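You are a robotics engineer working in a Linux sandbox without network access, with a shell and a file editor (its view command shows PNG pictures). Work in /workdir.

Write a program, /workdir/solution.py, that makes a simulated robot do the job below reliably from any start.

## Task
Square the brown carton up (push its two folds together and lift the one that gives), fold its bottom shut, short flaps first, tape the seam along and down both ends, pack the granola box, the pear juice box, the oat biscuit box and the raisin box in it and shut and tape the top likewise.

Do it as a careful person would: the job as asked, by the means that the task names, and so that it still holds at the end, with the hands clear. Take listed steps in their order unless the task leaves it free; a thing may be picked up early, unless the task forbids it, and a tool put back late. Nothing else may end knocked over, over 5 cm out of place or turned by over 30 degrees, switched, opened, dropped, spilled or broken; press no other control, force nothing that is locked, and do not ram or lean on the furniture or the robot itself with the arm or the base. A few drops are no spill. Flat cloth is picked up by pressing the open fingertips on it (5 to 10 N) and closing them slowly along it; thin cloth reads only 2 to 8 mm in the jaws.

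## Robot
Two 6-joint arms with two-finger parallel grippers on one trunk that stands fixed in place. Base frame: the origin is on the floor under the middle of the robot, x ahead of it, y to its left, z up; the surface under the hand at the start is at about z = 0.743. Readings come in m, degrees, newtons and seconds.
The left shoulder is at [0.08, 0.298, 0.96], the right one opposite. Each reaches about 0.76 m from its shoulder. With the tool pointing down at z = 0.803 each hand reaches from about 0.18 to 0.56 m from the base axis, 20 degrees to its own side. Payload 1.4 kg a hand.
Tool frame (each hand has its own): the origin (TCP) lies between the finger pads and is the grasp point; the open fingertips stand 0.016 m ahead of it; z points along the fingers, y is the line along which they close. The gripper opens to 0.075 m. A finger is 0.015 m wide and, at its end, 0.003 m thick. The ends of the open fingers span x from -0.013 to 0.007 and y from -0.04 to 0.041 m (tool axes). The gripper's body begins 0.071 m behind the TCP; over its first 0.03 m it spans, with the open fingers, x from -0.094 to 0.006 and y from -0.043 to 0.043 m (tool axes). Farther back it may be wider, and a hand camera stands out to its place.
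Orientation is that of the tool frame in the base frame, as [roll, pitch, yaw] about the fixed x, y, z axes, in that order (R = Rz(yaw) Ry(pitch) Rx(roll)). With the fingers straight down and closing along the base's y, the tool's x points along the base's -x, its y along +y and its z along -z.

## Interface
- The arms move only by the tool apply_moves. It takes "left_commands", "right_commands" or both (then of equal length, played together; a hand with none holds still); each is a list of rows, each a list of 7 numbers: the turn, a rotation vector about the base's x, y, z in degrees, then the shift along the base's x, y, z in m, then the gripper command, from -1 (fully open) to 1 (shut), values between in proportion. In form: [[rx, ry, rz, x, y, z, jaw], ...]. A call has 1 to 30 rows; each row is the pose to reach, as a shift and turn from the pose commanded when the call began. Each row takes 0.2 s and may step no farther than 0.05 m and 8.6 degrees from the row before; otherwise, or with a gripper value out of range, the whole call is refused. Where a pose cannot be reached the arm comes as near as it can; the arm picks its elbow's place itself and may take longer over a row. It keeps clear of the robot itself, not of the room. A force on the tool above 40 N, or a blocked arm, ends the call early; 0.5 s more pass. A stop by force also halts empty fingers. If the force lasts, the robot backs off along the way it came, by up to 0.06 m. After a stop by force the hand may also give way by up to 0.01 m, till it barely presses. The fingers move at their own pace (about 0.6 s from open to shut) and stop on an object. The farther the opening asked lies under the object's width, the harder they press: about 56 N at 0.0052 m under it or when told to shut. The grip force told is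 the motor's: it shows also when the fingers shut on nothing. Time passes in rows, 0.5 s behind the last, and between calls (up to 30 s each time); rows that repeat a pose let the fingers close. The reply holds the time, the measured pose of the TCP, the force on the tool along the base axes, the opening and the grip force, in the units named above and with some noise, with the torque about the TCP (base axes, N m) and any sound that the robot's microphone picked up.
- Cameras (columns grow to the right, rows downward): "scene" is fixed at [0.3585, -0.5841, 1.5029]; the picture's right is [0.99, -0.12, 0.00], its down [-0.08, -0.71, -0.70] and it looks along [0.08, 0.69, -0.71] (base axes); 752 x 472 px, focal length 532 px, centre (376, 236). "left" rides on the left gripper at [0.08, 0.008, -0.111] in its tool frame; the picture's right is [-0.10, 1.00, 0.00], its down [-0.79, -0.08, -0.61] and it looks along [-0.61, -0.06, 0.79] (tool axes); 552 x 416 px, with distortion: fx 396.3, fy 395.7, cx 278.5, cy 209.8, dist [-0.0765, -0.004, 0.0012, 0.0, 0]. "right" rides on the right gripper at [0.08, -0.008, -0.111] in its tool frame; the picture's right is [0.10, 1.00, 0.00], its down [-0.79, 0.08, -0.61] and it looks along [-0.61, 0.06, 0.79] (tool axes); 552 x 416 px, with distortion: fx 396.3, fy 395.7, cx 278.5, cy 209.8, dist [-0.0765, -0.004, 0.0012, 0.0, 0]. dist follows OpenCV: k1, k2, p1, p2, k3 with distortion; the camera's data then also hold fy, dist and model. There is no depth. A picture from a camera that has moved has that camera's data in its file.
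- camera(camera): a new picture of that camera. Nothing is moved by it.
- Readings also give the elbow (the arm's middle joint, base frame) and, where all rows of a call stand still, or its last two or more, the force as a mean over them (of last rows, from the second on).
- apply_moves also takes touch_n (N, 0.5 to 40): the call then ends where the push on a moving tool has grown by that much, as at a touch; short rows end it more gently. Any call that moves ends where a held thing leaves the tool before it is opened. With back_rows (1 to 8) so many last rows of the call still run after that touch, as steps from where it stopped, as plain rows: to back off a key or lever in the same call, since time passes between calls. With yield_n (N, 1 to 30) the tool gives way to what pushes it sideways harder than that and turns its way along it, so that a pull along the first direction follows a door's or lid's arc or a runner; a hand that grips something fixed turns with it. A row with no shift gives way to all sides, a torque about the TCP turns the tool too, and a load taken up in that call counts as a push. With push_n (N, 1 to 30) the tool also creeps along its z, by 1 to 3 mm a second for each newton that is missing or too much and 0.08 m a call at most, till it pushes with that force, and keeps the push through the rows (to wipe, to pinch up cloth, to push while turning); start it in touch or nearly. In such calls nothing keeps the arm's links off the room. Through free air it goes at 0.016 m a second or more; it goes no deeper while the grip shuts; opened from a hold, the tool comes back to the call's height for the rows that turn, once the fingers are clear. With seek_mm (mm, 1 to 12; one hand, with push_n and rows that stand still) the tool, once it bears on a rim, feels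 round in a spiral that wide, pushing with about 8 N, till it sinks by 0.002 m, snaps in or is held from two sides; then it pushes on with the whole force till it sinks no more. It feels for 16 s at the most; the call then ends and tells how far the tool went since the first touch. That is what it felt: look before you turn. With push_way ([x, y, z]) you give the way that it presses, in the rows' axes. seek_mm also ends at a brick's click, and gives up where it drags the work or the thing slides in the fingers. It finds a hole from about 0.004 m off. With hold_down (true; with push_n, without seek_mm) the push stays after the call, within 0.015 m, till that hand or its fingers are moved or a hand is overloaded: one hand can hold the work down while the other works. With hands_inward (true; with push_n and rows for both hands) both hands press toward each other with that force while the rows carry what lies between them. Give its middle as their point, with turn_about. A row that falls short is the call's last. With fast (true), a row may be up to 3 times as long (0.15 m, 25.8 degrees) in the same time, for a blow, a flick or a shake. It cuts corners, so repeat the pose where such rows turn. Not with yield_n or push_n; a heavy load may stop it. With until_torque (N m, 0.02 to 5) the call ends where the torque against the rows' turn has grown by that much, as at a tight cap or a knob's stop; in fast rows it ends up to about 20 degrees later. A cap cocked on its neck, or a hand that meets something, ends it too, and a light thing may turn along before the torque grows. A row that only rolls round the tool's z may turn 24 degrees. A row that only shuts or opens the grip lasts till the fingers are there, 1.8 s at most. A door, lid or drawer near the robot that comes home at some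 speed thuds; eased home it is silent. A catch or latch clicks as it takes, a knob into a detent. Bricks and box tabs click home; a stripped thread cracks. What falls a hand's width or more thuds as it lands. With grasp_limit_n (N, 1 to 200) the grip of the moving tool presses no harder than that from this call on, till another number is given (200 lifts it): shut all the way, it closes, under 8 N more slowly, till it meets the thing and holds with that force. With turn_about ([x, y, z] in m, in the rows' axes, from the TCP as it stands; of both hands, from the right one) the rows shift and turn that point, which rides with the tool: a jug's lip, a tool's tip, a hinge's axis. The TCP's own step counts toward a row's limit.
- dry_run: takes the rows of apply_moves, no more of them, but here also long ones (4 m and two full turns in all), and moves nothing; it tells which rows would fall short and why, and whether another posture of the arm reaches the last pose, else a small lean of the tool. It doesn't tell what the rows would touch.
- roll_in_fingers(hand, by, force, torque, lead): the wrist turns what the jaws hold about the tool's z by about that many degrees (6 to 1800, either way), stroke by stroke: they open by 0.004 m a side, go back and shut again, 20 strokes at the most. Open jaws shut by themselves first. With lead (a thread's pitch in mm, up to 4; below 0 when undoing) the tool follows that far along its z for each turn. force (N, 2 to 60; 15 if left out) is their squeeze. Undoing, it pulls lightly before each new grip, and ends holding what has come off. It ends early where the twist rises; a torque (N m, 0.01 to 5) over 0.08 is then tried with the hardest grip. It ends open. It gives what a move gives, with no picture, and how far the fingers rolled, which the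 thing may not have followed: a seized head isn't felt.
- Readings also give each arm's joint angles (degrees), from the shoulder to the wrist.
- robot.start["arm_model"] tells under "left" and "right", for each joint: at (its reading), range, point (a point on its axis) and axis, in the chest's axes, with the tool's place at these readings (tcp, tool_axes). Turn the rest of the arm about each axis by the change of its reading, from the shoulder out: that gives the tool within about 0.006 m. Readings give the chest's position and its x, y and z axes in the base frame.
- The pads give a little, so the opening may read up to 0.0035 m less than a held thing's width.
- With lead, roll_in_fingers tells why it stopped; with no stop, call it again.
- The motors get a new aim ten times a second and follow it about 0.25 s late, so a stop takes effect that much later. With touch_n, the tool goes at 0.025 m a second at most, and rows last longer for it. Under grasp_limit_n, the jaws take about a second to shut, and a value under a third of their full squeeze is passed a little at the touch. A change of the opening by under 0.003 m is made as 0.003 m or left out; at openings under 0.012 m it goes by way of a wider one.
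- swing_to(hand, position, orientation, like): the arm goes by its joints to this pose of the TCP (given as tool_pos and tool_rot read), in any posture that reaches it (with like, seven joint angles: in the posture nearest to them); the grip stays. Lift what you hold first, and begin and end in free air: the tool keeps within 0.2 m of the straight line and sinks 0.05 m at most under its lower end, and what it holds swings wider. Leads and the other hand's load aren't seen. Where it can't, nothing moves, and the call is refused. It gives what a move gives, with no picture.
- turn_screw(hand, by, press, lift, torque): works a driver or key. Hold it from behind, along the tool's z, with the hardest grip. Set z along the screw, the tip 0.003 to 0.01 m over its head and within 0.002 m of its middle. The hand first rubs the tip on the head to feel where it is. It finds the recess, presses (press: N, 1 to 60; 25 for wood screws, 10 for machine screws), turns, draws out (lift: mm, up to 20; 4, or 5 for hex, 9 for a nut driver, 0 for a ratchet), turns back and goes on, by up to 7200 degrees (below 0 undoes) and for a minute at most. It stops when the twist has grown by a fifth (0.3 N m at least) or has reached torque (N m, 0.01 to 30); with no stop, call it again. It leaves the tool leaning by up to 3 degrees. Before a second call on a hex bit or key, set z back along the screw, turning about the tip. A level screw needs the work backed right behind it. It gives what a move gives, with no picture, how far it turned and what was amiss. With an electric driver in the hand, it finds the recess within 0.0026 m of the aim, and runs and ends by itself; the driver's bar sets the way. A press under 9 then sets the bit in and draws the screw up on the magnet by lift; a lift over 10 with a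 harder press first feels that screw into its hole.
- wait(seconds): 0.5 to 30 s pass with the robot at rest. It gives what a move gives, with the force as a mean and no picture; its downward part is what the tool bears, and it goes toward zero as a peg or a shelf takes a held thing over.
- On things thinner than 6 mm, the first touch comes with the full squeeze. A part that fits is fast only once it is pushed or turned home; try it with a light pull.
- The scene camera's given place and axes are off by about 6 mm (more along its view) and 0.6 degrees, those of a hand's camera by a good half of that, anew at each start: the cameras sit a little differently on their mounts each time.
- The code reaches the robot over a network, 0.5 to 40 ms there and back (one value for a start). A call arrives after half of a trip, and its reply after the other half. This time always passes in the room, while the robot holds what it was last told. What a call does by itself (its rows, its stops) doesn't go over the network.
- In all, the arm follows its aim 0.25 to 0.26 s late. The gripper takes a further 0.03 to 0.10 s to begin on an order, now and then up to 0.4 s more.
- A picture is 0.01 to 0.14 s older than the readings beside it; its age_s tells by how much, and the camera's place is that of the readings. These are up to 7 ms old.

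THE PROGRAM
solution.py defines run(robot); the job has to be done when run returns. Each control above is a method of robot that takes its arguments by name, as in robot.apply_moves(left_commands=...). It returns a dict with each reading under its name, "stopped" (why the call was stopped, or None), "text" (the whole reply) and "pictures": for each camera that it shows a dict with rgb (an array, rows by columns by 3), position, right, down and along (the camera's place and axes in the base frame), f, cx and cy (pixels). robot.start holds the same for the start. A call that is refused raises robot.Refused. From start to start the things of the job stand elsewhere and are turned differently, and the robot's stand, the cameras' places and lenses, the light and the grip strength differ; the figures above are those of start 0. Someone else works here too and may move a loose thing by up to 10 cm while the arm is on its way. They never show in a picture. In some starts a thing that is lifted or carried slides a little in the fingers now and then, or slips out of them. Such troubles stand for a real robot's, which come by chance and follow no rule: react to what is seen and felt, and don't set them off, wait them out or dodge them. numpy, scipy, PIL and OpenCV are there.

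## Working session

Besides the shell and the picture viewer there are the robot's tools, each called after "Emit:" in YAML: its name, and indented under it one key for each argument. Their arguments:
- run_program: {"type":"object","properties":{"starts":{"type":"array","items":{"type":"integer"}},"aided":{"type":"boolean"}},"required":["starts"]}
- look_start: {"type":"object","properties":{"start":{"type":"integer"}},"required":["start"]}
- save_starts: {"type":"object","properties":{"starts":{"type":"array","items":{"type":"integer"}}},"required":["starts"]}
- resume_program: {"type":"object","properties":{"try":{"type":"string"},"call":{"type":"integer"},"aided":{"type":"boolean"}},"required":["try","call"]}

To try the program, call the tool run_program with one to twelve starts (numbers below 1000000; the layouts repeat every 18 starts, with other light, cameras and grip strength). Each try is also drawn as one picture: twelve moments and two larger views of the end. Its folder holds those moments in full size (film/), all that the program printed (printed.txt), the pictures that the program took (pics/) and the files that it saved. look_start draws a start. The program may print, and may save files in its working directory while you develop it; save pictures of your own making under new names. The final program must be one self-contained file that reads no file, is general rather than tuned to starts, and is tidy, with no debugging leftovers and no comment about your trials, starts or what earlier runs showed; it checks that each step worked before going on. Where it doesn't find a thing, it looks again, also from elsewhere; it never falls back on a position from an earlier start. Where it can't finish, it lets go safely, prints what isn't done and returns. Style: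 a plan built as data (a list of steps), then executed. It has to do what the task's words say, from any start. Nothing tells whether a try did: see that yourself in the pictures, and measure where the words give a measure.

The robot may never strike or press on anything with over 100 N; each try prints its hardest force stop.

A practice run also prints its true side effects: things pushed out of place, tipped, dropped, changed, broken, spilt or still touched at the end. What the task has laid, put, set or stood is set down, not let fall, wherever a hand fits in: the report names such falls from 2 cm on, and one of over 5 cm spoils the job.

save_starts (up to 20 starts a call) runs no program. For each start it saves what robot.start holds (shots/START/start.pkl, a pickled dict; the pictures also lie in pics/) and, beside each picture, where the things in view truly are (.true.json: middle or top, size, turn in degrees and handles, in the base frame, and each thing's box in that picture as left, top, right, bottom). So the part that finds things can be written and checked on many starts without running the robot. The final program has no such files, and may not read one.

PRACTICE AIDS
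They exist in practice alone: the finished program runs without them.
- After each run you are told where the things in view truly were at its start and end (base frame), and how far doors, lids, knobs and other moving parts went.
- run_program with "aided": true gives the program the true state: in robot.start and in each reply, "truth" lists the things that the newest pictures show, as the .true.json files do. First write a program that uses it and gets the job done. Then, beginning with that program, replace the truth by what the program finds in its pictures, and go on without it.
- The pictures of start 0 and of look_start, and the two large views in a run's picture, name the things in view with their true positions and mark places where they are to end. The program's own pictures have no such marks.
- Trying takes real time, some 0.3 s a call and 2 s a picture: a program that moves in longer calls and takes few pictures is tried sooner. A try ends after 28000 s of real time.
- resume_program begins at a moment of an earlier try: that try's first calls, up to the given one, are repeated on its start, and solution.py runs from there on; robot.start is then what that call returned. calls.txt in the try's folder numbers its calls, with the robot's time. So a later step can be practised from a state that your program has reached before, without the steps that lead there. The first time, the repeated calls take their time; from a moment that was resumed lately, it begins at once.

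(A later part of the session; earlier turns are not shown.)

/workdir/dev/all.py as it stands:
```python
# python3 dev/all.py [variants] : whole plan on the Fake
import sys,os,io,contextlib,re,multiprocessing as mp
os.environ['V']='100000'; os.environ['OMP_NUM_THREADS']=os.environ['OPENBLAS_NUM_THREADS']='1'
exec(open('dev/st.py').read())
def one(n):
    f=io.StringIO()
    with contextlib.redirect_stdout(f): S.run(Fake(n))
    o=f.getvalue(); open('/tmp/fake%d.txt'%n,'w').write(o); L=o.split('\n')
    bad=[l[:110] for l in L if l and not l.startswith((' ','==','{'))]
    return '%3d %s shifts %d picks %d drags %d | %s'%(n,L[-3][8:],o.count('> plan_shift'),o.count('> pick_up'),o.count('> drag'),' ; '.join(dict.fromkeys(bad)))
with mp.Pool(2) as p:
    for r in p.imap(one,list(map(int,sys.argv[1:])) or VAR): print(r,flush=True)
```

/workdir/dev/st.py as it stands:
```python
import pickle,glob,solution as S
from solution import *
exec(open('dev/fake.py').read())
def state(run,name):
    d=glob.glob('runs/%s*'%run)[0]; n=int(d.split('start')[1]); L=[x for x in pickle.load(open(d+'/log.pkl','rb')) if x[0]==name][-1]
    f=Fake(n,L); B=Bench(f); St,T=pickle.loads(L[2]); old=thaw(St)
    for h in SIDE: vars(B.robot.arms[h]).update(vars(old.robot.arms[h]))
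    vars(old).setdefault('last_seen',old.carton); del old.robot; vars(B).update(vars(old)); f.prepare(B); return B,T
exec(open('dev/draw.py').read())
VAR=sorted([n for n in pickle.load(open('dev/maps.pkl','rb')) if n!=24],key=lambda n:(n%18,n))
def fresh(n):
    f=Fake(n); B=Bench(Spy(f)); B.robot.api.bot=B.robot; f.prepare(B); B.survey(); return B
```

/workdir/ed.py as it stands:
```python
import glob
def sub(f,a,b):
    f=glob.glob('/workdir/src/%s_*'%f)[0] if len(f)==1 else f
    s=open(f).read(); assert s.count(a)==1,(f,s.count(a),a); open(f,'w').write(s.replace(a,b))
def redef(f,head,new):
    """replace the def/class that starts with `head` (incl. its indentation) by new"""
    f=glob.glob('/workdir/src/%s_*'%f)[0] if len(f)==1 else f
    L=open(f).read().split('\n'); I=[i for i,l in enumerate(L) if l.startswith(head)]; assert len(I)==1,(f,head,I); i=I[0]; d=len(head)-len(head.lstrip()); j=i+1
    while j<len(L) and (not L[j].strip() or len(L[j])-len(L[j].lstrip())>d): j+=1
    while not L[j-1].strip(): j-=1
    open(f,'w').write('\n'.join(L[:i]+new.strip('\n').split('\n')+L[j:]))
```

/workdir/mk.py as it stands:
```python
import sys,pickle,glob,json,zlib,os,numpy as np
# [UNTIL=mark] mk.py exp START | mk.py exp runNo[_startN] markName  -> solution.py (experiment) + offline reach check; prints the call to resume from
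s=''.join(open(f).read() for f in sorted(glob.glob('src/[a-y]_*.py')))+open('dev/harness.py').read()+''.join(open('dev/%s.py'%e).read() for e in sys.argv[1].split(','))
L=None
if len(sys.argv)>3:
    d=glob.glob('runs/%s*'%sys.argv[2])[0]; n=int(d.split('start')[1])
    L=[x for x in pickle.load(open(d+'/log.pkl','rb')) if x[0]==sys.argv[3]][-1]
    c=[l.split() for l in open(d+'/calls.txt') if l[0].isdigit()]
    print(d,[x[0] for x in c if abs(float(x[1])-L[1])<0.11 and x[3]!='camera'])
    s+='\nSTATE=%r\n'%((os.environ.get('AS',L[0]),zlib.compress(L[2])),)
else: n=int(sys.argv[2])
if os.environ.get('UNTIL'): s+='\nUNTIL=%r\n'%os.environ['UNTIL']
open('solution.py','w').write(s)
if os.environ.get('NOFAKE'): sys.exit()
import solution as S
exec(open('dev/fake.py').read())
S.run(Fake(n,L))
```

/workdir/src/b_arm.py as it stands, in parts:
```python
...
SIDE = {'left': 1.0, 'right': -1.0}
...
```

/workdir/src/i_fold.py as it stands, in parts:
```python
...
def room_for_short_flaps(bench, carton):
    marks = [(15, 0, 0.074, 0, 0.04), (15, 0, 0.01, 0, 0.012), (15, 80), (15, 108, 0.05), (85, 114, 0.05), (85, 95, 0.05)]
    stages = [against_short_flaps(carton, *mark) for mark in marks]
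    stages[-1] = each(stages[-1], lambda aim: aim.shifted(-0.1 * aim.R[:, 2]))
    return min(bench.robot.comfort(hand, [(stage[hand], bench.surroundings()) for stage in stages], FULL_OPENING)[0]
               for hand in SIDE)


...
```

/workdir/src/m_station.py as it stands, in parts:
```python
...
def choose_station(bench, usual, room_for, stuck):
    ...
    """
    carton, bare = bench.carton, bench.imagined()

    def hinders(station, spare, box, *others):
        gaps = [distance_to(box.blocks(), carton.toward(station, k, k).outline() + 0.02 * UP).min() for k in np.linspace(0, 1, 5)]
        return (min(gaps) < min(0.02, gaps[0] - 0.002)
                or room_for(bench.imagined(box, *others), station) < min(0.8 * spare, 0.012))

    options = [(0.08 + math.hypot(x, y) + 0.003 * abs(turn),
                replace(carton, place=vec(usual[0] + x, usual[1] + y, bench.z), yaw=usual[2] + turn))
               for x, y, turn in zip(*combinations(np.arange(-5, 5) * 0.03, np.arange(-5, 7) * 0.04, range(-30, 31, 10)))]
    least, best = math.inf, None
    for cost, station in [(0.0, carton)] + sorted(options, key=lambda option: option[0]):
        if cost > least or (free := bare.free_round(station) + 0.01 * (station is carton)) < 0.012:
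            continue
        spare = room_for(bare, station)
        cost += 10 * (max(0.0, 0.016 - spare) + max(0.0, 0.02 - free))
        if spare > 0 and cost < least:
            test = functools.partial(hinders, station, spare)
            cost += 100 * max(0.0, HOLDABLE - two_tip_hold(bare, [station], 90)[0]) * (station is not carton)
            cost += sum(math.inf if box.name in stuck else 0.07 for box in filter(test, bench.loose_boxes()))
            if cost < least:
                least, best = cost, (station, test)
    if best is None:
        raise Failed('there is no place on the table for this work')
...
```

```bash
cd /workdir && sed -n '/mark survey/,$p' runs/089_start16/out.txt | grep -v "locate\|spot" | cut -c1-220 | head -80; sed -n 150,262p src/b_arm.py
```

```text
== mark survey 20.7 cpu 7
gran -2,5,-0 | pear -1,5,-0 | oat  -2,4,-1 | rais -4,5,0 | tape -2,11,0 | z -2 {'left': array([-1. , -0.9,  2.6]), 'right': array([-0.4,  6.2,  4.6])}
   peek#18 t=21 | err [-5.  4. -4.] -0 wall 2.0 
  > choose_station (0.36 -0.33 -16) -> (0.36 -0.33 -16) spare 0.022 
  > pick_up granola box (0.43 -0.02 331) off 0.000 dip 80
  > put_down (0.38 0.19 -19)
  > drag raisin box (0.58 -0.11 112) -> (0.56 -0.07 112) right z [ 0.47  0.17 -0.87] nx -0.50
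  > pick_up raisin box (0.56 -0.08 293) off 0.000 dip 50
  > put_down (0.60 0.17 -14)
     landed #28 l [ -0. 213.  11.] F [ 3. -3. -4.] | r [  -3. -231.    7.] F [ 2.  1. -9.] span 444 true [ 6. -2.  9.] 0 2.0
     closed #30 l [ -4. 212.  13.] F [-1. -6. -6.] | r [   1. -211.    9.] F [ 1. 11. -5.] span 422 true [5. 7. 9.] 1 2.0
     pressed #32 l [-11. 210.  17.] F [ -1. -28.  -6.] | r [  -1. -195.   15.] F [-0. 30. -1.] span 405 true [-1. 14. 13.] 4 4.8
     raised #34 l [ -9. 217.  13.] F [  0. -10.  -7.] | r [  10. -172.  100.] F [-1. 11. -5.] span 399 true [ 1. 28. 53.] 4 33.4
   see#37 t=135 [ 0.401 -0.179] yaw -11 skew 1 n-2 f-0 l-0 r1 sup 0.63/149 | err [-2.  7. -2.] -0 wall 90.4 
== mark square 134.8 cpu 10
  > choose_station (0.40 -0.18 -11) -> (0.40 -0.18 -11) spare 0.017 
  > pick_up pear juice box (0.48 0.14 18) off 0.000 dip 65
  > put_down (0.52 0.07 -86)
  > pinch_flap left at [ 87. -60. 114.] z [-0.19 -0.5  -0.84] x [-0.11  0.87 -0.49]
   see#42 t=186 [ 0.376 -0.001] yaw -4 skew 5 n1 f-0 l-1 r1 sup 0.52/166 | err [-3.  8. -3.] 0 wall 96.0 
== mark stand 186.2 cpu 14
  > choose_station (0.38 -0.00 -4) -> (0.38 -0.00 -4) spare 0.014 
  > pinch_flap left at [-10. 122. 120.] z [ 0.64 -0.   -0.77] x [-0.77  0.   -0.64]
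   peek#44 t=200 | err [-4.  7. -3.] 0 wall 90.3 lb=49
       [] l at [-15.  75.  40.] miss [0. 1. 0.] F [-0.7 -1.6  2.6] | r at [-112. -369.  148.] miss [-6.  3.  2.] F [ 0.3 -0.1 -4. ]
   see#47 t=208 [0.378 0.003] yaw -3 skew -2 n1 f-0 l25 r1 sup 0.52/159 | err [-2.  8. -3.] 0 wall 88.8 lb=25
  > choose_station (0.38 0.00 -3) -> (0.38 0.00 -3) spare 0.011 
  > pinch_flap left at [  10. -122.  120.] z [ 0.77  0.   -0.64] x [-0.64 -0.   -0.77]
   peek#49 t=221 | err [-3. -1. -5.] 0 wall 89.3 fb=2 lb=25 rb=49
       [] l at [  7. -69.  42.] miss [-0. -2.  4.] F [-2.3  2.5  2.9] | r at [-120. -380.  146.] miss [-6.  3.  2.] F [ 0.3 -0.1 -3.9]
   see#52 t=230 [0.379 0.009] yaw -3 skew -1 n2 f-0 l25 r25 sup 0.50/148 | err [-3.  7. -3.] -0 wall 89.4 lb=25 rb=24
  > choose_station (0.38 0.01 -3) -> (0.38 0.01 -3) spare 0.002 
   peek#54 t=238 | err [-3.  7. -3.] -0 wall 89.4 lb=25 rb=24
   peek#56 t=242 | err [-16.   1.  -2.] -1 wall 87.7 ft=-8 lb=108 rb=102
       [] l at [-57.  80. -10.] miss [10.  3.  6.] F [-1.7  1.4 -5.1] | r at [-52. -68.  17.] miss [12.  8. 34.] F [ 0.7 -0.8 -9.3]
   !! 242.8 apply_moves ["right hand out of reach, approached as far as the arm can: row 3 (row 3: the arm would meet the robot's body; short by 0.004 m and 7.0 degrees)"]
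   peek#59 t=250 | err [-20. -10.  -4.] -1 wall 90.7 fb=30 lb=108 rb=98
   see#62 t=258 [0.393 0.012] yaw 9 skew -2 n13 f-0 l84 r75 sup 0.51/126 | err [-3. 11. -3.] 0 wall 88.6 fb=13 lb=85 rb=74
== mark shorts 257.7 cpu 23
  > choose_station (0.39 0.01 9) -> (0.43 -0.15 46) spare 0.014 
  > plan_shift (0.39 0.01 9) -> (0.43 -0.15 46)
      lag [  5. -40.  -0.] [ 14. -16.  -0.]
      lag [ 4. -1. -0.] [-6.  1. -0.]
      lag [ 3. -1. -0.] [-2.  0. -0.]
   peek#65 t=282 | err [ 15. -15.  -3.] -8 wall 88.6 fb=13 lb=85 rb=73
  File "solution.py", line 1176, in look
    return self.glance(doubt, guesses, flaps)
  File "solution.py", line 2448, in _g
    try: views,fit=_glance(B,*a,**k)
  File "solution.py", line 1158, in glance
    guesses = (guesses or [self.carton]) + [self.last_seen] * (self.last_seen.tip != self.carton.tip)
TypeError: can't multiply sequence by non-int of type 'numpy.bool'

== mark end 282.4 cpu 24
            if norm(miss(q)) > 1:
                raise Failed(f'the {self.hand} hand cannot reach {aim.p.round(3)}')
        return q

    def commands(self, path, joints):
        """Poses to command so that the soft, sticky joints follow a path of aims."""
        result = []
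        for aim, q, ahead in zip(path, joints, joints[1:] + joints[-1:]):
            self.drag = np.clip(self.drag + 6 * (q - self.q), -friction(q), friction(q))
            self.aim, self.q = aim, q
            lean = lean_for(self.hand, q, aim.force, aim.point) + lean_for(self.hand, q, self.weight * UP, self.weight_at)
            lead = (ahead - q) * (0, 0, 0, 0.6, 0.6, 0.6)
            target = np.clip(q + self.drag + self.trim + lean + lead, Q_MIN + 1, Q_MAX - 1)
            result.append(Aim(*forward(self.hand, target), point=ZERO))
        return result


class Robot:
    """Moves both arms along lines, with forces, and round obstacles."""

    def __init__(self, api):
        self.api = api
        self.reply = api.start
        self.heard = ''
        self.random = np.random.default_rng(0)
        self.arms = {hand: Arm(hand) for hand in SIDE}
        for hand, arm in self.arms.items():
            arm.start_from(*self.reading(hand))

    def reading(self, hand):
        R = Rotation.from_euler('xyz', self.reply[hand + '_tool_rot'], degrees=True).as_matrix()
        return vec(*self.reply[hand + '_tool_pos']), R

    def place(self, hand):
        """Where the aimed point of a tool has got to."""
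        (p, R), arm = self.reading(hand), self.arms[hand]
        return p + R @ arm.twist @ arm.aim.point

    def aim(self, hand):
        return self.arms[hand].aim

    def opening(self, hand):
        return self.reply[hand + '_opening']

    def picture(self, camera):
        return self.api.camera(camera=camera)['pictures'][camera]

    def play(self, paths, rest=1, **options):
        """Follow one aim a row with each hand in paths."""
        count = max(map(len, paths.values())) + rest
        paths = {hand: path + path[-1:] * (count - len(path)) for hand, path in paths.items()}
        joints = {hand: [self.arms[hand].solve(aim) for aim in path] for hand, path in paths.items()}
        ahead = {hand: self.arms[hand].commands(paths[hand], joints[hand]) for hand in paths}
        while any(ahead.values()):
            marks, rows = {hand: [self.arms[hand].command] + ahead[hand] for hand in paths}, {hand: [] for hand in paths}
            for i in range(max(map(len, ahead.values()))):
                parts = max(m[i].rows_to(m[i + 1], 0.048, 8.4) for m in marks.values())
                for hand, m in marks.items():
                    rows[hand] += [m[i].toward(m[i + 1], (k + 1) / parts) for k in range(parts)]
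            done = self.send({hand: rows[hand][:30] for hand in paths}, options)
            ahead = {hand: rows[hand][done:] for hand in paths}

    def send(self, rows, options):
        """One call to the robot; gives how many rows were played.

        It raises Failed where the arms fall short or stop, unless a flap has merely slipped from between empty jaws.
        """
        call = {}
        for hand, poses in rows.items():
            origin, jaw = self.arms[hand].command, 1 - 2 * self.arms[hand].opening / FULL_OPENING
            call[hand + '_commands'] = [np.r_[to_rotvec(pose.R @ origin.R.T), pose.p - origin.p, jaw].tolist() for pose in poses]
        self.reply = self.api.apply_moves(**call, **options)
        text, stopped = self.reply['text'], self.reply['stopped']
        self.heard += ''.join(line for line in text.splitlines() if 'heard' in line)
        slipped = re.search(r'row (\d+) \((\w+) hand\): the held thing left', stopped or '')
        if slipped and not self.arms[slipped[2]].weight:
            for hand, arm in self.arms.items():
                arm.command = Aim(*self.stay(hand), point=ZERO)
            return int(slipped[1])
        if stopped or any(float(length) > 0.012 for length in re.findall(r'short by ([\d.]+) m', text)):
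            for hand, arm in self.arms.items():
                arm.start_from(*self.stay(hand))
            raise Failed(f'the arms stopped short: {stopped or "a pose was out of reach"}')
        for hand, poses in rows.items():
            self.arms[hand].command = Aim(*self.stay(hand), point=ZERO) if f'{hand} hand out of reach' in text else poses[-1]
        return max(map(len, rows.values()))

    def stay(self, hand):
        """Make a hand's measured pose the commanded one, and give it."""
        pose = self.reading(hand)
        with contextlib.suppress(self.api.Refused):
            self.reply = self.api.swing_to(hand=hand, position=self.reply[hand + '_tool_pos'], orientation=self.reply[hand + '_tool_rot'])
        return pose

    def move(self, step=0.035, turn=7.0, rest=1, **routes):
        """Go on straight lines through one aim or a list of aims per hand; the hands keep in step."""
        routes = {hand: [self.aim(hand)] + (r if isinstance(r, list) else [r]) for hand, r in routes.items()}
        legs = max(map(len, routes.values()))
        routes = {hand: r + r[-1:] * (legs - len(r)) for hand, r in routes.items()}
        paths = {hand: [] for hand in routes}
        for i in range(legs - 1):
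            count = max(r[i].rows_to(r[i + 1], step, turn) for r in routes.values())
            for hand, r in routes.items():
                paths[hand] += [r[i].toward(r[i + 1], (k + 1) / count) for k in range(count)]
        self.play(paths, rest)

    def follow(self, stages, **pace):
        """Move through a list of stages, each with one aim per hand."""
        self.move(**pace, **{hand: [stage[hand] for stage in stages] for hand in stages[0]})

    def grip(self, limit=200, **openings):
        for hand, opening in openings.items():
            self.arms[hand].opening = opening
```

```bash
cd /workdir && cat > /tmp/e.py <<'EOF'
exec(open('ed.py').read())
sub('f',"+ [self.last_seen] * (self.last_seen.tip != self.carton.tip)","+ ([] if self.last_seen.tip == self.carton.tip else [self.last_seen])")
sub('m',"0.08 + math.hypot(x, y) + 0.003 * abs(turn),","0.08 + math.hypot(x, y) + (abs(turn) + turn ** 2 / 10) / 400,")
sub('m',"cost += 10 * (max(0.0, 0.016 - spare) + max(0.0, 0.02 - free))","cost += 2500 * max(0.0, 0.018 - spare) ** 2 + 10 * max(0.0, 0.02 - free)")
sub('i',"""FULL_OPENING)[0]
               for hand in SIDE)
""","""FULL_OPENING)[0]
               for hand in SIDE) - 0.015
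""")
EOF
python3 /tmp/e.py; NOFAKE=1 python3 mk.py p 0;  python3 dev/all.py 16 6 12 11 7 4;  grep -E "> (choose|drag|pick_up|put_down|plan_shift)|== mark" /tmp/fake16.txt | cut -c1-110 | head -30; cat sum.py
```

```text
 16 end 965.8 cpu 24 shifts 6 picks 12 drags 1 | 
  6 end 916.0 cpu 22 shifts 6 picks 11 drags 0 | 
 12 end 894.9 cpu 18 shifts 6 picks 10 drags 0 | 
 11 end 992.9 cpu 38 shifts 8 picks 10 drags 2 | 
  7 end 953.4 cpu 21 shifts 8 picks 10 drags 2 | 
  4 end 935.0 cpu 48 shifts 6 picks 11 drags 1 | 
== mark survey 4.1 cpu 0
  > choose_station (0.36 -0.33 -16) -> (0.36 -0.33 -16) spare 0.028 
  > pick_up granola box (0.43 -0.02 331) off 0.000 dip 80
  > put_down (0.38 0.19 -19)
  > pick_up raisin box (0.58 -0.10 293) off -0.015 dip 45
  > put_down (0.35 0.09 -36)
== mark square 90.4 cpu 1
  > choose_station (0.41 -0.17 -16) -> (0.41 -0.17 -16) spare 0.028 
== mark stand 111.9 cpu 2
  > choose_station (0.39 -0.12 -8) -> (0.39 -0.12 -8) spare 0.016 
  > choose_station (0.39 -0.12 -8) -> (0.39 -0.12 -8) spare 0.015 
  > choose_station (0.39 -0.12 -8) -> (0.43 -0.10 0) spare 0.025 
  > plan_shift (0.39 -0.12 -8) -> (0.43 -0.10 0)
== mark shorts 190.6 cpu 4
  > choose_station (0.43 -0.10 0) -> (0.43 -0.15 46) spare 0.017 
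  > plan_shift (0.43 -0.10 0) -> (0.43 -0.12 46)
  > choose_station (0.43 -0.13 46) -> (0.43 -0.13 46) spare 0.024 
== mark longs 273.3 cpu 6
  > choose_station (0.43 -0.13 46) -> (0.43 -0.13 46) spare 0.018 
  > drag tape gun (0.44 -0.76 22) -> (0.43 -0.69 22) right z [ 0.44 -0.47 -0.77] nx -0.06
  > pick_up tape gun (0.43 -0.69 22) off -0.080 dip 56
  > put_down (0.40 -0.52 20)
  > pick_up tape gun (0.40 -0.52 20) off -0.060 dip 80
  > put_down (0.40 -0.52 20)
== mark tape 416.8 cpu 9
  > choose_station (0.43 -0.13 46) -> (0.44 -0.04 0) spare 0.012 
  > pick_up raisin box (0.35 0.09 -36) off 0.000 dip 60
  > put_down (0.60 0.17 -14)
  > plan_shift (0.43 -0.13 46) -> (0.44 -0.04 0)
  > choose_station (0.44 -0.04 0) -> (0.44 -0.04 0) spare 0.012 
import sys,glob,re
# sum.py [runNo] : one paragraph per start
n=sys.argv[1] if len(sys.argv)>1 else sorted(glob.glob('runs/*'))[-1][5:8]
for d in sorted(glob.glob('runs/%s*'%n),key=lambda d:int(d.split('start')[1])):
    o=[]
    try: L=open(d+'/out.txt').read().split('\n')
    except OSError: print(d,'no out.txt'); continue
    for l in L:
        if l.startswith('== mark rec'): pass
        elif l.startswith('== mark'): w=l.split(); o.append('%s@%.0f'%(w[2],float(w[3])))
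        elif '!!' in l:
            if re.sub(r"heard: |snap|rip|[\[\]', ]",'',l.split(' ',6)[6]): o.append('{%s}'%l.strip()[3:150].replace('apply_moves ',''))
        elif l and not l.startswith(' ') and '| z ' not in l: o.append('<%s>'%l.split(': ',1)[-1][:110])
        elif 'no give' in l: o.append('nogive')
    print(d[5:],' '.join(o),'\n')
```

Emit:
run_program:
  starts: [3,4,6,12,16,11]
  aided: true

```text
start 3: the program ran to its end; ended at 209 s after 122 calls; force stops 0; side effects: none; picture: runs/090_start3/film.png
truly, at the start (base frame, m): brown carton middle [0.467, -0.284, 0.746], turned -100.0 degrees; granola box middle [0.412, -0.008, 0.762], turned 172.0 degrees; brown carton inside top [0.423, -0.276, 0.832], turned -100.0 degrees; pear juice box middle [0.474, 0.119, 0.762], turned -103.0 degrees; oat biscuit box middle [0.646, -0.093, 0.759], turned 170.0 degrees; raisin box middle [0.539, -0.097, 0.756], turned -91.0 degrees; brown carton left bottom flap middle [0.384, -0.234, 0.753], turned to 0.0 degrees (shut 90.0, open 0.0); brown carton front bottom flap middle [0.374, -0.268, 0.746], turned to 0.0 degrees (shut 90.0, open 0.0); brown carton left wall middle [0.473, -0.249, 0.753], turned to 2.0 degrees (shut 90.0, open 0.0); brown carton back bottom flap middle [0.345, -0.435, 0.755], turned to 0.0 degrees (shut 90.0, open 0.0); brown carton right bottom flap middle [0.343, -0.471, 0.749], turned to -0.0 degrees (shut 90.0, open 0.0); brown carton back wall middle [0.438, -0.451, 0.755], turned to 178.0 degrees (shut 90.0, open 0.0); brown carton left top flap middle [0.561, -0.265, 0.753], turned to 0.0 degrees (shut 90.0, open 0.0); brown carton front top flap middle [0.559, -0.3, 0.746], turned to 0.0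 degrees (shut 90.0, open 0.0); brown carton right wall middle [0.431, -0.486, 0.749], turned to 2.0 degrees (shut 90.0, open 0.0); brown carton back top flap middle [0.53, -0.468, 0.755], turned to 0.0 degrees (shut 90.0, open 0.0)
truly, at the end (base frame, m): brown carton middle [0.467, -0.284, 0.746], turned -100.0 degrees; granola box middle [0.398, 0.181, 0.762], turned -109.0 degrees; brown carton inside top [0.423, -0.276, 0.832], turned -100.0 degrees; pear juice box middle [0.474, 0.119, 0.762], turned -103.0 degrees; oat biscuit box middle [0.619, 0.02, 0.759], turned 171.0 degrees; raisin box middle [0.539, -0.097, 0.756], turned -91.0 degrees; brown carton back bottom flap middle [0.345, -0.435, 0.755], turned to 0.0 degrees (shut 90.0, open 0.0); brown carton front bottom flap middle [0.374, -0.268, 0.746], turned to 0.0 degrees (shut 90.0, open 0.0); brown carton right bottom flap middle [0.343, -0.471, 0.749], turned to -0.0 degrees (shut 90.0, open 0.0); brown carton left bottom flap middle [0.384, -0.234, 0.753], turned to 0.0 degrees (shut 90.0, open 0.0); brown carton back wall middle [0.438, -0.451, 0.755], turned to 178.0 degrees (shut 90.0, open 0.0); brown carton right wall middle [0.431, -0.486, 0.749], turned to 2.0 degrees (shut 90.0, open 0.0); brown carton left wall middle [0.473, -0.249, 0.753], turned to 2.0 degrees (shut 90.0, open 0.0); brown carton back top flap middle [0.53, -0.468, 0.755], turned to 0.0 degrees (shut 90.0, open 0.0); brown carton front top flap middle [0.559, -0.3, 0.746], turned to 0.0 degrees (shut 90.0, open 0.0); brown carton right top flap middle [0.52, -0.501, 0.749], turned to -0.0 degrees (shut 90.0, open 0.0)
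truly, parts that move: brown carton left bottom flap turns from 90 (shut) to 0 (open) degrees: 0 at the start, 0 to 0 on the way, 0 at the end; brown carton front bottom flap turns from 90 (shut) to 0 (open) degrees: 0 at the start, 0 to 0 on the way, 0 at the end; brown carton left wall turns from 90 (shut) to 0 (open) degrees: 2 at the start, 2 to 2 on the way, 2 at the end; brown carton back bottom flap turns from 90 (shut) to 0 (open) degrees: 0 at the start, 0 to 0 on the way, 0 at the end; brown carton right bottom flap turns from 90 (shut) to 0 (open) degrees: -0 at the start, -0 to -0 on the way, -0 at the end; brown carton back wall turns from 90 (shut) to 0 (open) degrees: 178 at the start, 178 to 178 on the way, 178 at the end; brown carton left top flap turns from 90 (shut) to 0 (open) degrees: 0 at the start, 0 to 0 on the way, 0 at the end; brown carton front top flap turns from 90 (shut) to 0 (open) degrees: 0 at the start, 0 to 0 on the way, 0 at the end

start 4: the program ran to its end; ended at 1297 s after 993 calls; force stops 0; side effects: none; picture: runs/090_start4/film.png
truly, at the start (base frame, m): granola box middle [0.441, -0.017, 0.75], turned -67.0 degrees; brown carton inside top [0.462, -0.29, 0.82], turned -80.0 degrees; pear juice box middle [0.522, 0.103, 0.75], turned -131.0 degrees; oat biscuit box middle [0.594, -0.067, 0.747], turned 130.0 degrees; raisin box middle [0.649, 0.049, 0.744], turned -95.0 degrees; brown carton left bottom flap middle [0.411, -0.264, 0.741], turned to 0.0 degrees (shut 90.0, open 0.0); brown carton front bottom flap middle [0.413, -0.299, 0.734], turned to 0.0 degrees (shut 90.0, open 0.0); brown carton left wall middle [0.499, -0.248, 0.741], turned to 2.0 degrees (shut 90.0, open 0.0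); brown carton back bottom flap middle [0.443, -0.466, 0.744], turned to 0.0 degrees (shut 90.0, open 0.0); brown carton left top flap middle [0.588, -0.232, 0.741], turned to 0.0 degrees (shut 90.0, open 0.0); brown carton front top flap middle [0.598, -0.265, 0.734], turned to 0.0 degrees (shut 90.0, open 0.0); brown carton right bottom flap middle [0.453, -0.5, 0.737], turned to -0.0 degrees (shut 90.0, open 0.0); brown carton back wall middle [0.536, -0.449, 0.744], turned to 178.0 degrees (shut 90.0, open 0.0); brown carton right wall middle [0.542, -0.484, 0.737], turned to 2.0 degrees (shut 90.0, open 0.0); brown carton back top flap middle [0.628, -0.433, 0.744], turned to 0.0 degrees (shut 90.0, open 0.0); brown carton right top flap middle [0.63, -0.468, 0.737], turned to -0.0 degrees (shut 90.0, open 0.0)
truly, at the end (base frame, m): brown carton middle [0.371, -0.211, 0.868], turned -41.0 degrees; granola box middle [0.45, 0.233, 0.75], turned -10.0 degrees; brown carton inside top [0.428, -0.145, 0.913], turned -41.0 degrees; pear juice box middle [0.572, 0.212, 0.75], turned 170.0 degrees; oat biscuit box middle [0.699, 0.177, 0.747], turned 139.0 degrees; raisin box middle [0.649, 0.049, 0.744], turned -95.0 degrees; brown carton front bottom flap middle [0.4, -0.178, 0.919], turned to 90.2 degrees (shut 90.0, open 0.0); brown carton left bottom flap middle [0.368, -0.094, 0.915], turned to 90.0 degrees (shut 90.0, open 0.0); brown carton left wall middle [0.335, -0.066, 0.868], turned to 90.1 degrees (shut 90.0, open 0.0); brown carton back bottom flap middle [0.456, -0.112, 0.919], turned to 90.2 degrees (shut 90.0, open 0.0); brown carton right bottom flap middle [0.487, -0.196, 0.915], turned to 90.0 degrees (shut 90.0, open 0.0); brown carton front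 top flap middle [0.372, -0.211, 0.775], turned to 0.7 degrees (shut 90.0, open 0.0); brown carton right wall middle [0.52, -0.224, 0.868], turned to 90.1 degrees (shut 90.0, open 0.0); brown carton back wall middle [0.484, -0.079, 0.868], turned to 89.9 degrees (shut 90.0, open 0.0); brown carton left top flap middle [0.335, -0.066, 0.779], turned to 0.0 degrees (shut 90.0, open 0.0); brown carton right top flap middle [0.52, -0.224, 0.779], turned to -0.0 degrees (shut 90.0, open 0.0)
truly, parts that move: brown carton left bottom flap turns from 90 (shut) to 0 (open) degrees: 0 at the start, -0.9 to 105 on the way, 90 at the end; brown carton front bottom flap turns from 90 (shut) to 0 (open) degrees: 0 at the start, -1.9 to 90.3 on the way, 90.2 at the end; brown carton left wall turns from 90 (shut) to 0 (open) degrees: 2 at the start, 2 to 135 on the way, 90.1 at the end; brown carton back bottom flap turns from 90 (shut) to 0 (open) degrees: 0 at the start, -8.2 to 90.3 on the way, 90.2 at the end; brown carton left top flap turns from 90 (shut) to 0 (open) degrees: 0 at the start, 0 to 0 on the way, 0 at the end; brown carton front top flap turns from 90 (shut) to 0 (open) degrees: 0 at the start, -4 to 8.3 on the way, 0.7 at the end; brown carton right bottom flap turns from 90 (shut) to 0 (open) degrees: -0 at the start, -0 to 107.5 on the way, 90 at the end; brown carton back wall turns from 90 (shut) to 0 (open) degrees: 178 at the start, 45 to 178 on the way, 89.9 at the end

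start 6: the program ran to its end; ended at 1139 s after 792 calls; force stops 0; side effects: none; picture: runs/090_start6/film.png
truly, at the start (base frame, m): brown carton middle [0.402, -0.086, 0.74], turned -83.0 degrees; granola box middle [0.474, 0.134, 0.756], turned 169.0 degrees; brown carton inside top [0.358, -0.092, 0.827], turned -83.0 degrees; pear juice box middle [0.35, 0.105, 0.756], turned 166.0 degrees; oat biscuit box middle [0.487, 0.322, 0.753], turned -23.0 degrees; raisin box middle [0.331, 0.196, 0.75], turned 13.0 degrees; brown carton left bottom flap middle [0.308, -0.063, 0.747], turned to 0.0 degrees (shut 90.0, open 0.0); brown carton front bottom flap middle [0.309, -0.098, 0.74], turned to 0.0 degrees (shut 90.0, open 0.0); brown carton left wall middle [0.398, -0.051, 0.747], turned to 2.0 degrees (shut 90.0, open 0.0); brown carton left top flap middle [0.487, -0.04, 0.747], turned to 0.0 degrees (shut 90.0, open 0.0); brown carton back bottom flap middle [0.33, -0.266, 0.75], turned to 0.0 degrees (shut 90.0, open 0.0); brown carton front top flap middle [0.495, -0.074, 0.74], turned to 0.0 degrees (shut 90.0, open 0.0); brown carton back wall middle [0.423, -0.255, 0.75], turned to 178.0 degrees (shut 90.0, open 0.0); brown carton right bottom flap middle [0.338, -0.301, 0.743], turned to -0.0 degrees (shut 90.0, open 0.0); brown carton right wall middle [0.428, -0.29, 0.743], turned to 2.0 degrees (shut 90.0, open 0.0); brown carton back top flap middle [0.516, -0.243, 0.75], turned to 0.0 degrees (shut 90.0, open 0.0)
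truly, at the end (base frame, m): brown carton middle [0.529, -0.023, 0.79], turned -41.0 degrees; brown carton back wall middle [0.415, -0.155, 0.791], turned to 90.2 degrees (shut 90.0, open 0.0); brown carton back top flap middle [0.444, -0.122, 0.841], turned to 90.2 degrees (shut 90.0, open 0.0); red tape gun middle [0.479, -0.522, 0.767], turned 16.0 degrees; brown carton right top flap middle [0.532, -0.141, 0.837], turned to 90.0 degrees (shut 90.0, open 0.0); brown carton left top flap middle [0.413, -0.038, 0.837], turned to 90.0 degrees (shut 90.0, open 0.0)
truly, parts that move: brown carton left bottom flap turns from 90 (shut) to 0 (open) degrees: 0 at the start, 0 to 105.7 on the way, 89.7 at the end; brown carton front bottom flap turns from 90 (shut) to 0 (open) degrees: 0 at the start, -1.6 to 90.3 on the way, 90 at the end; brown carton left wall turns from 90 (shut) to 0 (open) degrees: 2 at the start, 2 to 135 on the way, 89.8 at the end; brown carton left top flap turns from 90 (shut) to 0 (open) degrees: 0 at the start, -0.2 to 105.6 on the way, 90 at the end; brown carton back bottom flap turns from 90 (shut) to 0 (open) degrees: 0 at the start, -10.1 to 90.3 on the way, 90 at the end; brown carton front top flap turns from 90 (shut) to 0 (open) degrees: 0 at the start, -8.3 to 90.3 on the way, 90.2 at the end; brown carton back wall turns from 90 (shut) to 0 (open) degrees: 178 at the start, 45 to 178 on the way, 90.2 at the end; brown carton right bottom flap turns from 90 (shut) to 0 (open) degrees: -0 at the start, -0.5 to 107.1 on the way, 89.7 at the end

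start 12: the program ran to its end; ended at 1113 s after 751 calls; force stops 0; side effects: none; picture: runs/090_start12/film.png
truly, at the start (base frame, m): brown carton middle [0.495, -0.036, 0.748], turned -62.0 degrees; granola box middle [0.345, 0.218, 0.764], turned -9.0 degrees; brown carton inside top [0.456, -0.058, 0.835], turned -62.0 degrees; pear juice box middle [0.446, 0.39, 0.764], turned 91.0 degrees; oat biscuit box middle [0.566, 0.263, 0.761], turned -65.0 degrees; raisin box middle [0.481, 0.158, 0.758], turned 22.0 degrees; brown carton left bottom flap middle [0.4, -0.048, 0.755], turned to 0.0 degrees (shut 90.0, open 0.0); brown carton front bottom flap middle [0.413, -0.081, 0.748], turned to 0.0 degrees (shut 90.0, open 0.0); brown carton left wall middle [0.479, -0.006, 0.755], turned to 2.0 degrees (shut 90.0, open 0.0); brown carton back bottom flap middle [0.494, -0.231, 0.758], turned to 0.0 degrees (shut 90.0, open 0.0); brown carton left top flap middle [0.558, 0.037, 0.755], turned to 0.0 degrees (shut 90.0, open 0.0); brown carton front top flap middle [0.578, 0.008, 0.748], turned to 0.0 degrees (shut 90.0, open 0.0); brown carton right bottom flap middle [0.514, -0.26, 0.751], turned to -0.0 degrees (shut 90.0, open 0.0); brown carton back wall middle [0.576, -0.186, 0.758], turned to 178.0 degrees (shut 90.0, open 0.0); brown carton right wall middle [0.593, -0.217, 0.751], turned to 2.0 degrees (shut 90.0, open 0.0)
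truly, at the end (base frame, m): brown carton middle [0.521, -0.1, 0.799], turned -51.0 degrees; brown carton back top flap middle [0.421, -0.184, 0.849], turned to 90.2 degrees (shut 90.0, open 0.0); brown carton back wall middle [0.388, -0.212, 0.799], turned to 90.5 degrees (shut 90.0, open 0.0); brown carton right top flap middle [0.505, -0.217, 0.846], turned to 90.0 degrees (shut 90.0, open 0.0); brown carton left top flap middle [0.405, -0.095, 0.846], turned to 90.0 degrees (shut 90.0, open 0.0); brown carton front top flap middle [0.488, -0.128, 0.849], turned to 90.3 degrees (shut 90.0, open 0.0); brown carton right wall middle [0.532, -0.25, 0.799], turned to 89.5 degrees (shut 90.0, open 0.0); brown carton left wall middle [0.377, -0.062, 0.799], turned to 89.5 degrees (shut 90.0, open 0.0)
truly, parts that move: brown carton left bottom flap turns from 90 (shut) to 0 (open) degrees: 0 at the start, 0 to 103.6 on the way, 89.7 at the end; brown carton front bottom flap turns from 90 (shut) to 0 (open) degrees: 0 at the start, -6 to 90.3 on the way, 90 at the end; brown carton left wall turns from 90 (shut) to 0 (open) degrees: 2 at the start, 2 to 127.5 on the way, 89.5 at the end; brown carton back bottom flap turns from 90 (shut) to 0 (open) degrees: 0 at the start, -9.1 to 90.3 on the way, 90 at the end; brown carton left top flap turns from 90 (shut) to 0 (open) degrees: 0 at the start, -3.4 to 104.7 on the way, 90 at the end; brown carton front top flap turns from 90 (shut) to 0 (open) degrees: 0 at the start, -5.3 to 90.3 on the way, 90.3 at the end; brown carton right bottom flap turns from 90 (shut) to 0 (open) degrees: -0 at the start, -4.9 to 110.8 on the way, 89.7 at the end; brown carton back wall turns from 90 (shut) to 0 (open) degrees: 178 at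 the start, 52.5 to 178 on the way, 90.5 at the end

start 16: the program ran to its end; ended at 1137 s after 717 calls; force stops 0; side effects: none; picture: runs/090_start16/film.png
truly, at the start (base frame, m): brown carton middle [0.392, -0.254, 0.737], turned -106.0 degrees; granola box middle [0.434, -0.025, 0.753], turned -29.0 degrees; brown carton inside top [0.349, -0.242, 0.824], turned -106.0 degrees; pear juice box middle [0.485, 0.136, 0.753], turned 18.0 degrees; oat biscuit box middle [0.655, 0.053, 0.75], turned -11.0 degrees; raisin box middle [0.586, -0.114, 0.747], turned 112.0 degrees; brown carton left bottom flap middle [0.314, -0.196, 0.744], turned to 0.0 degrees (shut 90.0, open 0.0); brown carton front bottom flap middle [0.301, -0.228, 0.737], turned to 0.0 degrees (shut 90.0, open 0.0); brown carton left wall middle [0.401, -0.22, 0.744], turned to 2.0 degrees (shut 90.0, open 0.0); brown carton back bottom flap middle [0.255, -0.392, 0.747], turned to 0.0 degrees (shut 90.0, open 0.0); brown carton back wall middle [0.346, -0.417, 0.747], turned to 178.0 degrees (shut 90.0, open 0.0); brown carton left top flap middle [0.488, -0.244, 0.744], turned to 0.0 degrees (shut 90.0, open 0.0); brown carton front top flap middle [0.482, -0.279, 0.737], turned to 0.0 degrees (shut 90.0, open 0.0); brown carton back top flap middle [0.436, -0.443, 0.747], turned to 0.0 degrees (shut 90.0, open 0.0)
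truly, at the end (base frame, m): brown carton middle [0.575, -0.001, 0.788], turned -120.0 degrees; granola box middle [0.501, -0.029, 0.761], turned -125.0 degrees; pear juice box middle [0.559, 0.08, 0.761], turned 57.0 degrees; oat biscuit box middle [0.767, -0.001, 0.75], turned -19.0 degrees; brown carton back top flap middle [0.449, 0.073, 0.871], turned to 40.6 degrees (shut 90.0, open 0.0); brown carton right top flap middle [0.438, -0.063, 0.878], turned to -1.3 degrees (shut 90.0, open 0.0); brown carton back wall middle [0.425, 0.087, 0.788], turned to 89.9 degrees (shut 90.0, open 0.0); brown carton left top flap middle [0.561, 0.148, 0.878], turned to 1.3 degrees (shut 90.0, open 0.0); brown carton right wall middle [0.439, -0.062, 0.788], turned to 90.1 degrees (shut 90.0, open 0.0); brown carton left wall middle [0.561, 0.148, 0.788], turned to 90.1 degrees (shut 90.0, open 0.0); brown carton front top flap middle [0.583, -0.005, 0.881], turned to -12.3 degrees (shut 90.0, open 0.0)
truly, parts that move: brown carton left bottom flap turns from 90 (shut) to 0 (open) degrees: 0 at the start, -0.2 to 109.5 on the way, 89.7 at the end; brown carton front bottom flap turns from 90 (shut) to 0 (open) degrees: 0 at the start, -0.4 to 90.3 on the way, 90 at the end; brown carton left wall turns from 90 (shut) to 0 (open) degrees: 2 at the start, 2 to 135 on the way, 90.1 at the end; brown carton back bottom flap turns from 90 (shut) to 0 (open) degrees: 0 at the start, -8.1 to 90.3 on the way, 90 at the end; brown carton back wall turns from 90 (shut) to 0 (open) degrees: 178 at the start, 45 to 178 on the way, 89.9 at the end; brown carton left top flap turns from 90 (shut) to 0 (open) degrees: 0 at the start, -6.4 to 1.3 on the way, 1.3 at the end; brown carton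 front top flap turns from 90 (shut) to 0 (open) degrees: 0 at the start, -12.4 to 5.7 on the way, -12.3 at the end; brown carton back top flap turns from 90 (shut) to 0 (open) degrees: 0 at the start, -2.9 to 72.2 on the way, 40.6 at the end

start 11: the program ran to its end; ended at 625 s after 408 calls; force stops 0; side effects: bp gun is still touched; picture: runs/090_start11/film.png
truly, at the start (base frame, m): brown carton middle [0.353, -0.126, 0.75], turned -149.0 degrees; granola box middle [0.69, 0.018, 0.767], turned 14.0 degrees; brown carton inside top [0.33, -0.088, 0.837], turned -149.0 degrees; pear juice box middle [0.363, 0.12, 0.767], turned -122.0 degrees; oat biscuit box middle [0.633, -0.071, 0.764], turned -38.0 degrees; raisin box middle [0.49, 0.172, 0.761], turned -73.0 degrees; brown carton left wall middle [0.383, -0.108, 0.757], turned to 2.0 degrees (shut 90.0, open 0.0); brown carton front bottom flap middle [0.304, -0.046, 0.75], turned to 0.0 degrees (shut 90.0, open 0.0); brown carton left bottom flap middle [0.336, -0.031, 0.757], turned to 0.0 degrees (shut 90.0, open 0.0); brown carton back wall middle [0.208, -0.215, 0.76], turned to 178.0 degrees (shut 90.0, open 0.0); brown carton front top flap middle [0.402, -0.206, 0.75], turned to 0.0 degrees (shut 90.0, open 0.0); brown carton left top flap middle [0.43, -0.185, 0.757], turned to 0.0 degrees (shut 90.0, open 0.0); brown carton back bottom flap middle [0.159, -0.135, 0.76], turned to 0.0 degrees (shut 90.0, open 0.0); brown carton back top flap middle [0.257, -0.295, 0.76], turned to 0.0 degrees (shut 90.0, open 0.0); leaflet middle [0.538, -0.353, 0.881], turned -135.0 degrees
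truly, at the end (base frame, m): granola box middle [0.69, 0.018, 0.767], turned 14.0 degrees; brown carton inside top [0.363, -0.042, 0.93], turned -44.0 degrees; pear juice box middle [0.603, 0.211, 0.767], turned -160.0 degrees; oat biscuit box middle [0.525, 0.29, 0.764], turned -1.0 degrees; raisin box middle [0.584, 0.113, 0.761], turned 8.0 degrees; red tape gun middle [0.205, 0.136, 1.038], turned -45.0 degrees; brown carton left wall middle [0.275, 0.042, 0.885], turned to 89.7 degrees (shut 90.0, open 0.0); brown carton left bottom flap middle [0.306, 0.012, 0.932], turned to 90.0 degrees (shut 90.0, open 0.0); brown carton left top flap middle [0.275, 0.042, 0.795], turned to 0.0 degrees (shut 90.0, open 0.0); brown carton back bottom flap middle [0.394, -0.011, 0.936], turned to 90.3 degrees (shut 90.0, open 0.0); brown carton front bottom flap middle [0.333, -0.073, 0.936], turned to 90.2 degrees (shut 90.0, open 0.0); brown carton back wall middle [0.424, 0.021, 0.885], turned to 90.3 degrees (shut 90.0, open 0.0); brown carton back top flap middle [0.424, 0.021, 0.791], turned to -0.8 degrees (shut 90.0, open 0.0)
truly, parts that move: brown carton left wall turns from 90 (shut) to 0 (open) degrees: 2 at the start, 2 to 135 on the way, 89.7 at the end; brown carton front bottom flap turns from 90 (shut) to 0 (open) degrees: 0 at the start, -4.5 to 90.3 on the way, 90.2 at the end; brown carton left bottom flap turns from 90 (shut) to 0 (open) degrees: 0 at the start, -4.2 to 109.3 on the way, 90 at the end; brown carton back wall turns from 90 (shut) to 0 (open) degrees: 178 at the start, 45 to 178 on the way, 90.3 at the end; brown carton front top flap turns from 90 (shut) to 0 (open) degrees: 0 at the start, -12.5 to 4.1 on the way, 4.1 at the end;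 brown carton left top flap turns from 90 (shut) to 0 (open) degrees: 0 at the start, 0 to 0 on the way, 0 at the end; brown carton back bottom flap turns from 90 (shut) to 0 (open) degrees: 0 at the start, -8.4 to 90.3 on the way, 90.3 at the end; brown carton back top flap turns from 90 (shut) to 0 (open) degrees: 0 at the start, -2 to 14 on the way, -0.8 at the end
```

```bash
cd /workdir; python3 sum.py
```

```text
090_start3 survey@20 <the raisin box has been moved> fail1@81 <the raisin box has been moved> fail2@97 <the raisin box has been moved> fail3@113 <the raisin box has been moved> fail4@133 <the raisin box has been moved> fail5@149 <the raisin box has been moved> fail6@165 <the raisin box has been moved> fail7@185 <the raisin box has been moved> fail8@200 <GAVE UP (Failed) at square> end@209 

090_start4 survey@20 square@163 stand@186 {262.8 ['stopped in row 4 (right hand): the held thing left the tool; the commanded pose is now the measured one']} {264.2 swing_to ['stopped (left hand): the held thing left the tool; the commanded pose is now the measured one']} shorts@276 longs@374 {411.7 ['stopped in row 6 (right hand): the held thing left the tool; the commanded pose is now the measured one']} <the arms stopped short: stopped in row 6 (right hand): the held thing left the tool; the commanded pose is now> fail1@413 <the seam is not taped all the way> fail2@568 <the seam is not taped all the way> fail3@686 <the seam is not taped all the way> fail4@805 <the seam is not taped all the way> fail5@923 <the seam is not taped all the way> fail6@1040 <the seam is not taped all the way> fail7@1158 <the seam is not taped all the way> fail8@1289 <GAVE UP (Failed) at tape> end@1297 

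090_start6 survey@21 square@143 stand@165 shorts@234 longs@339 tape@471 flip@556 {599.2 ['stopped in row 5 (left hand): the held thing left the tool; the commanded pose is now the measured one']} <the arms stopped short: stopped in row 5 (left hand): the held thing left the tool; the commanded pose is now > fail1@601 pack1@675 pack2@714 pack3@751 pack4@788 shorts2@901 longs2@1003 tape2@1115 home@1136 clear@1139 end@1139 

090_start11 survey@23 {123.5 ["left hand out of reach, approached as far as the arm can: row 16 (row 16: the arm would meet the robot's body; short by 0.01 m } square@218 {229.3 ["right hand out of reach, approached as far as the arm can: row 1 (row 1: the arm can't take that pose from this posture; short } <the flap is not between the fingers> fail1@230 stand@266 <the flap is not between the fingers> fail2@302 shorts@384 longs@484 {596.0 ["right hand out of reach, approached as far as the arm can: row 14 (row 14: the arm would meet the robot's body; short by 0.015 } <the arms stopped short: a pose was out of reach> fail3@598 {604.3 ["right hand out of reach, approached as far as the arm can: row 2 (row 2: the arm would meet the robot's body; short by 0.011 m } {607.5 ["right hand out of reach, approached as far as the arm can: row 1 (row 1: the arm would meet the robot's body; short by 0.03 m a} <the arms stopped short: a pose was out of reach> fail4@609 {615.7 ["right hand out of reach, approached as far as the arm can: row 2 (row 2: the arm would meet the robot's body; short by 0.014 m } <the arms stopped short: a pose was out of reach> fail5@617 {623.0 ['the left upper arm leant on something, up to 5 N']} {624.0 ["right hand out of reach, approached as far as the arm can: row 2 (row 2: the arm would meet the robot's body; short by 0.013 m } <the arms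 stopped short: a pose was out of reach> <GAVE UP (Failed) at tape> end@625 

090_start12 survey@22 square@129 stand@151 shorts@257 longs@359 tape@491 flip@573 pack1@652 pack2@698 pack3@732 pack4@769 shorts2@857 longs2@978 tape2@1085 home@1110 clear@1113 end@1113 

090_start16 survey@21 square@134 stand@187 shorts@303 longs@409 <the tape does not take> fail1@494 <the roller has left its line> fail2@573 <the tape gun has been moved> fail3@611 tape@745 flip@849 pack1@912 pack2@949 pack3@1010 <the oat biscuit box does not sit in the jaws> fail4@1028 <there is no place on the table for this work> fail5@1038 <there is no place on the table for this work> fail6@1055 <there is no place on the table for this work> fail7@1068 <there is no place on the table for this work> fail8@1082 <there is no place on the table for this work> fail9@1096 <there is no place on the table for this work> fail10@1109 <there is no place on the table for this work> fail11@1123 <GAVE UP (Failed) at pack4> end@1137 
```

```bash
cd /workdir; sed -n '/mark survey/,/mark fail3/p' runs/090_start3/out.txt | cut -c1-200
```

```text
== mark survey 20.3 cpu 8
gran 2,-3,-1 | pear 3,-3,-1 | oat  3,-5,1 | rais 2,-4,3 | tape 3,-5,1 | z -6 {'left': array([ 0.8,  6.2, -2.1]), 'right': array([ 1. , -2.5,  3.6])}
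   peek#18 t=20 | err [-0. -6. -8.] -0 wall 2.0 
  > choose_station (0.45 -0.37 -10) -> (0.39 -0.28 0) spare 0.020 
  > drag oat biscuit box (0.65 -0.10 -9) -> (0.63 0.02 -9) right z [ 0.47  0.16 -0.87] nx -0.17
   locate oat biscuit box 7 0.85 32
   spot oat biscuit box gran 2,-3,-1 | pear 3,-3,-1 | oat  8,-1,-0 | rais 2,-4,3 | tape 3,-5,1 | leaf -4,-7,0 | z -6
   locate oat biscuit box 7 0.89 32
   spot oat biscuit box gran 2,-3,-1 | pear 3,-3,-1 | oat  8,2,-1 | rais 2,-4,3 | tape 3,-5,1 | leaf -4,-7,0 | z -6
  > pick_up granola box (0.41 -0.01 351) off 0.000 dip 50
   locate granola box 7 0.78 30
   spot granola box gran -5,-21,0 | pear 3,-3,-1 | oat  8,2,-1 | rais 2,-4,3 | tape 3,-5,1 | leaf -4,-7,0 | z -6
  > put_down (0.40 0.17 69)
  > pick_up raisin box (0.54 -0.10 272) off 0.000 dip 45
   locate raisin box 7 0.79 17
   spot raisin box gran 2,-11,-2 | pear 3,-3,-1 | oat  8,2,-1 | rais 37,8,1 | tape 3,-5,1 | leaf -4,-7,0 | z -6
square the carton up: the raisin box has been moved
== mark fail1 81.2 cpu 14
   see#29 t=90 [ 0.448 -0.375] yaw -10 skew -88 n0 f0 l0 r0 sup 0.78/114 | err [-4. -8. -8.] -0 wall 2.0 
== mark rec1 89.9 cpu 14
  > choose_station (0.45 -0.38 -10) -> (0.42 -0.28 0) spare 0.022 
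  > drag raisin box (0.58 -0.09 270) -> (0.56 -0.05 270) left z [ 0.4  -0.3  -0.87] nx -0.41
   locate raisin box 7 0.76 16
   spot raisin box gran 2,-11,-2 | pear 3,-3,-1 | oat  8,2,-1 | rais 22,-15,1 | tape 3,-5,1 | leaf -4,-7,0 | z -6
square the carton up: the raisin box has been moved
== mark fail2 97.0 cpu 18
   see#34 t=105 [ 0.448 -0.375] yaw -10 skew -88 n0 f0 l0 r0 sup 0.77/114 | err [-4. -7. -8.] -0 wall 2.0 
== mark rec2 105.2 cpu 18
  > choose_station (0.45 -0.37 -10) -> (0.42 -0.28 0) spare 0.022 
  > drag raisin box (0.56 -0.11 270) -> (0.54 -0.08 270) right z [ 0.16  0.06 -0.98] nx -0.06
   locate raisin box 13 0.86 34
   spot raisin box gran 2,-11,-2 | pear 3,-3,-1 | oat  8,2,-1 | rais 5,0,-1 | tape 3,-5,1 | leaf -4,-7,0 | z -6
square the carton up: the raisin box has been moved
== mark fail3 113.2 cpu 22
```

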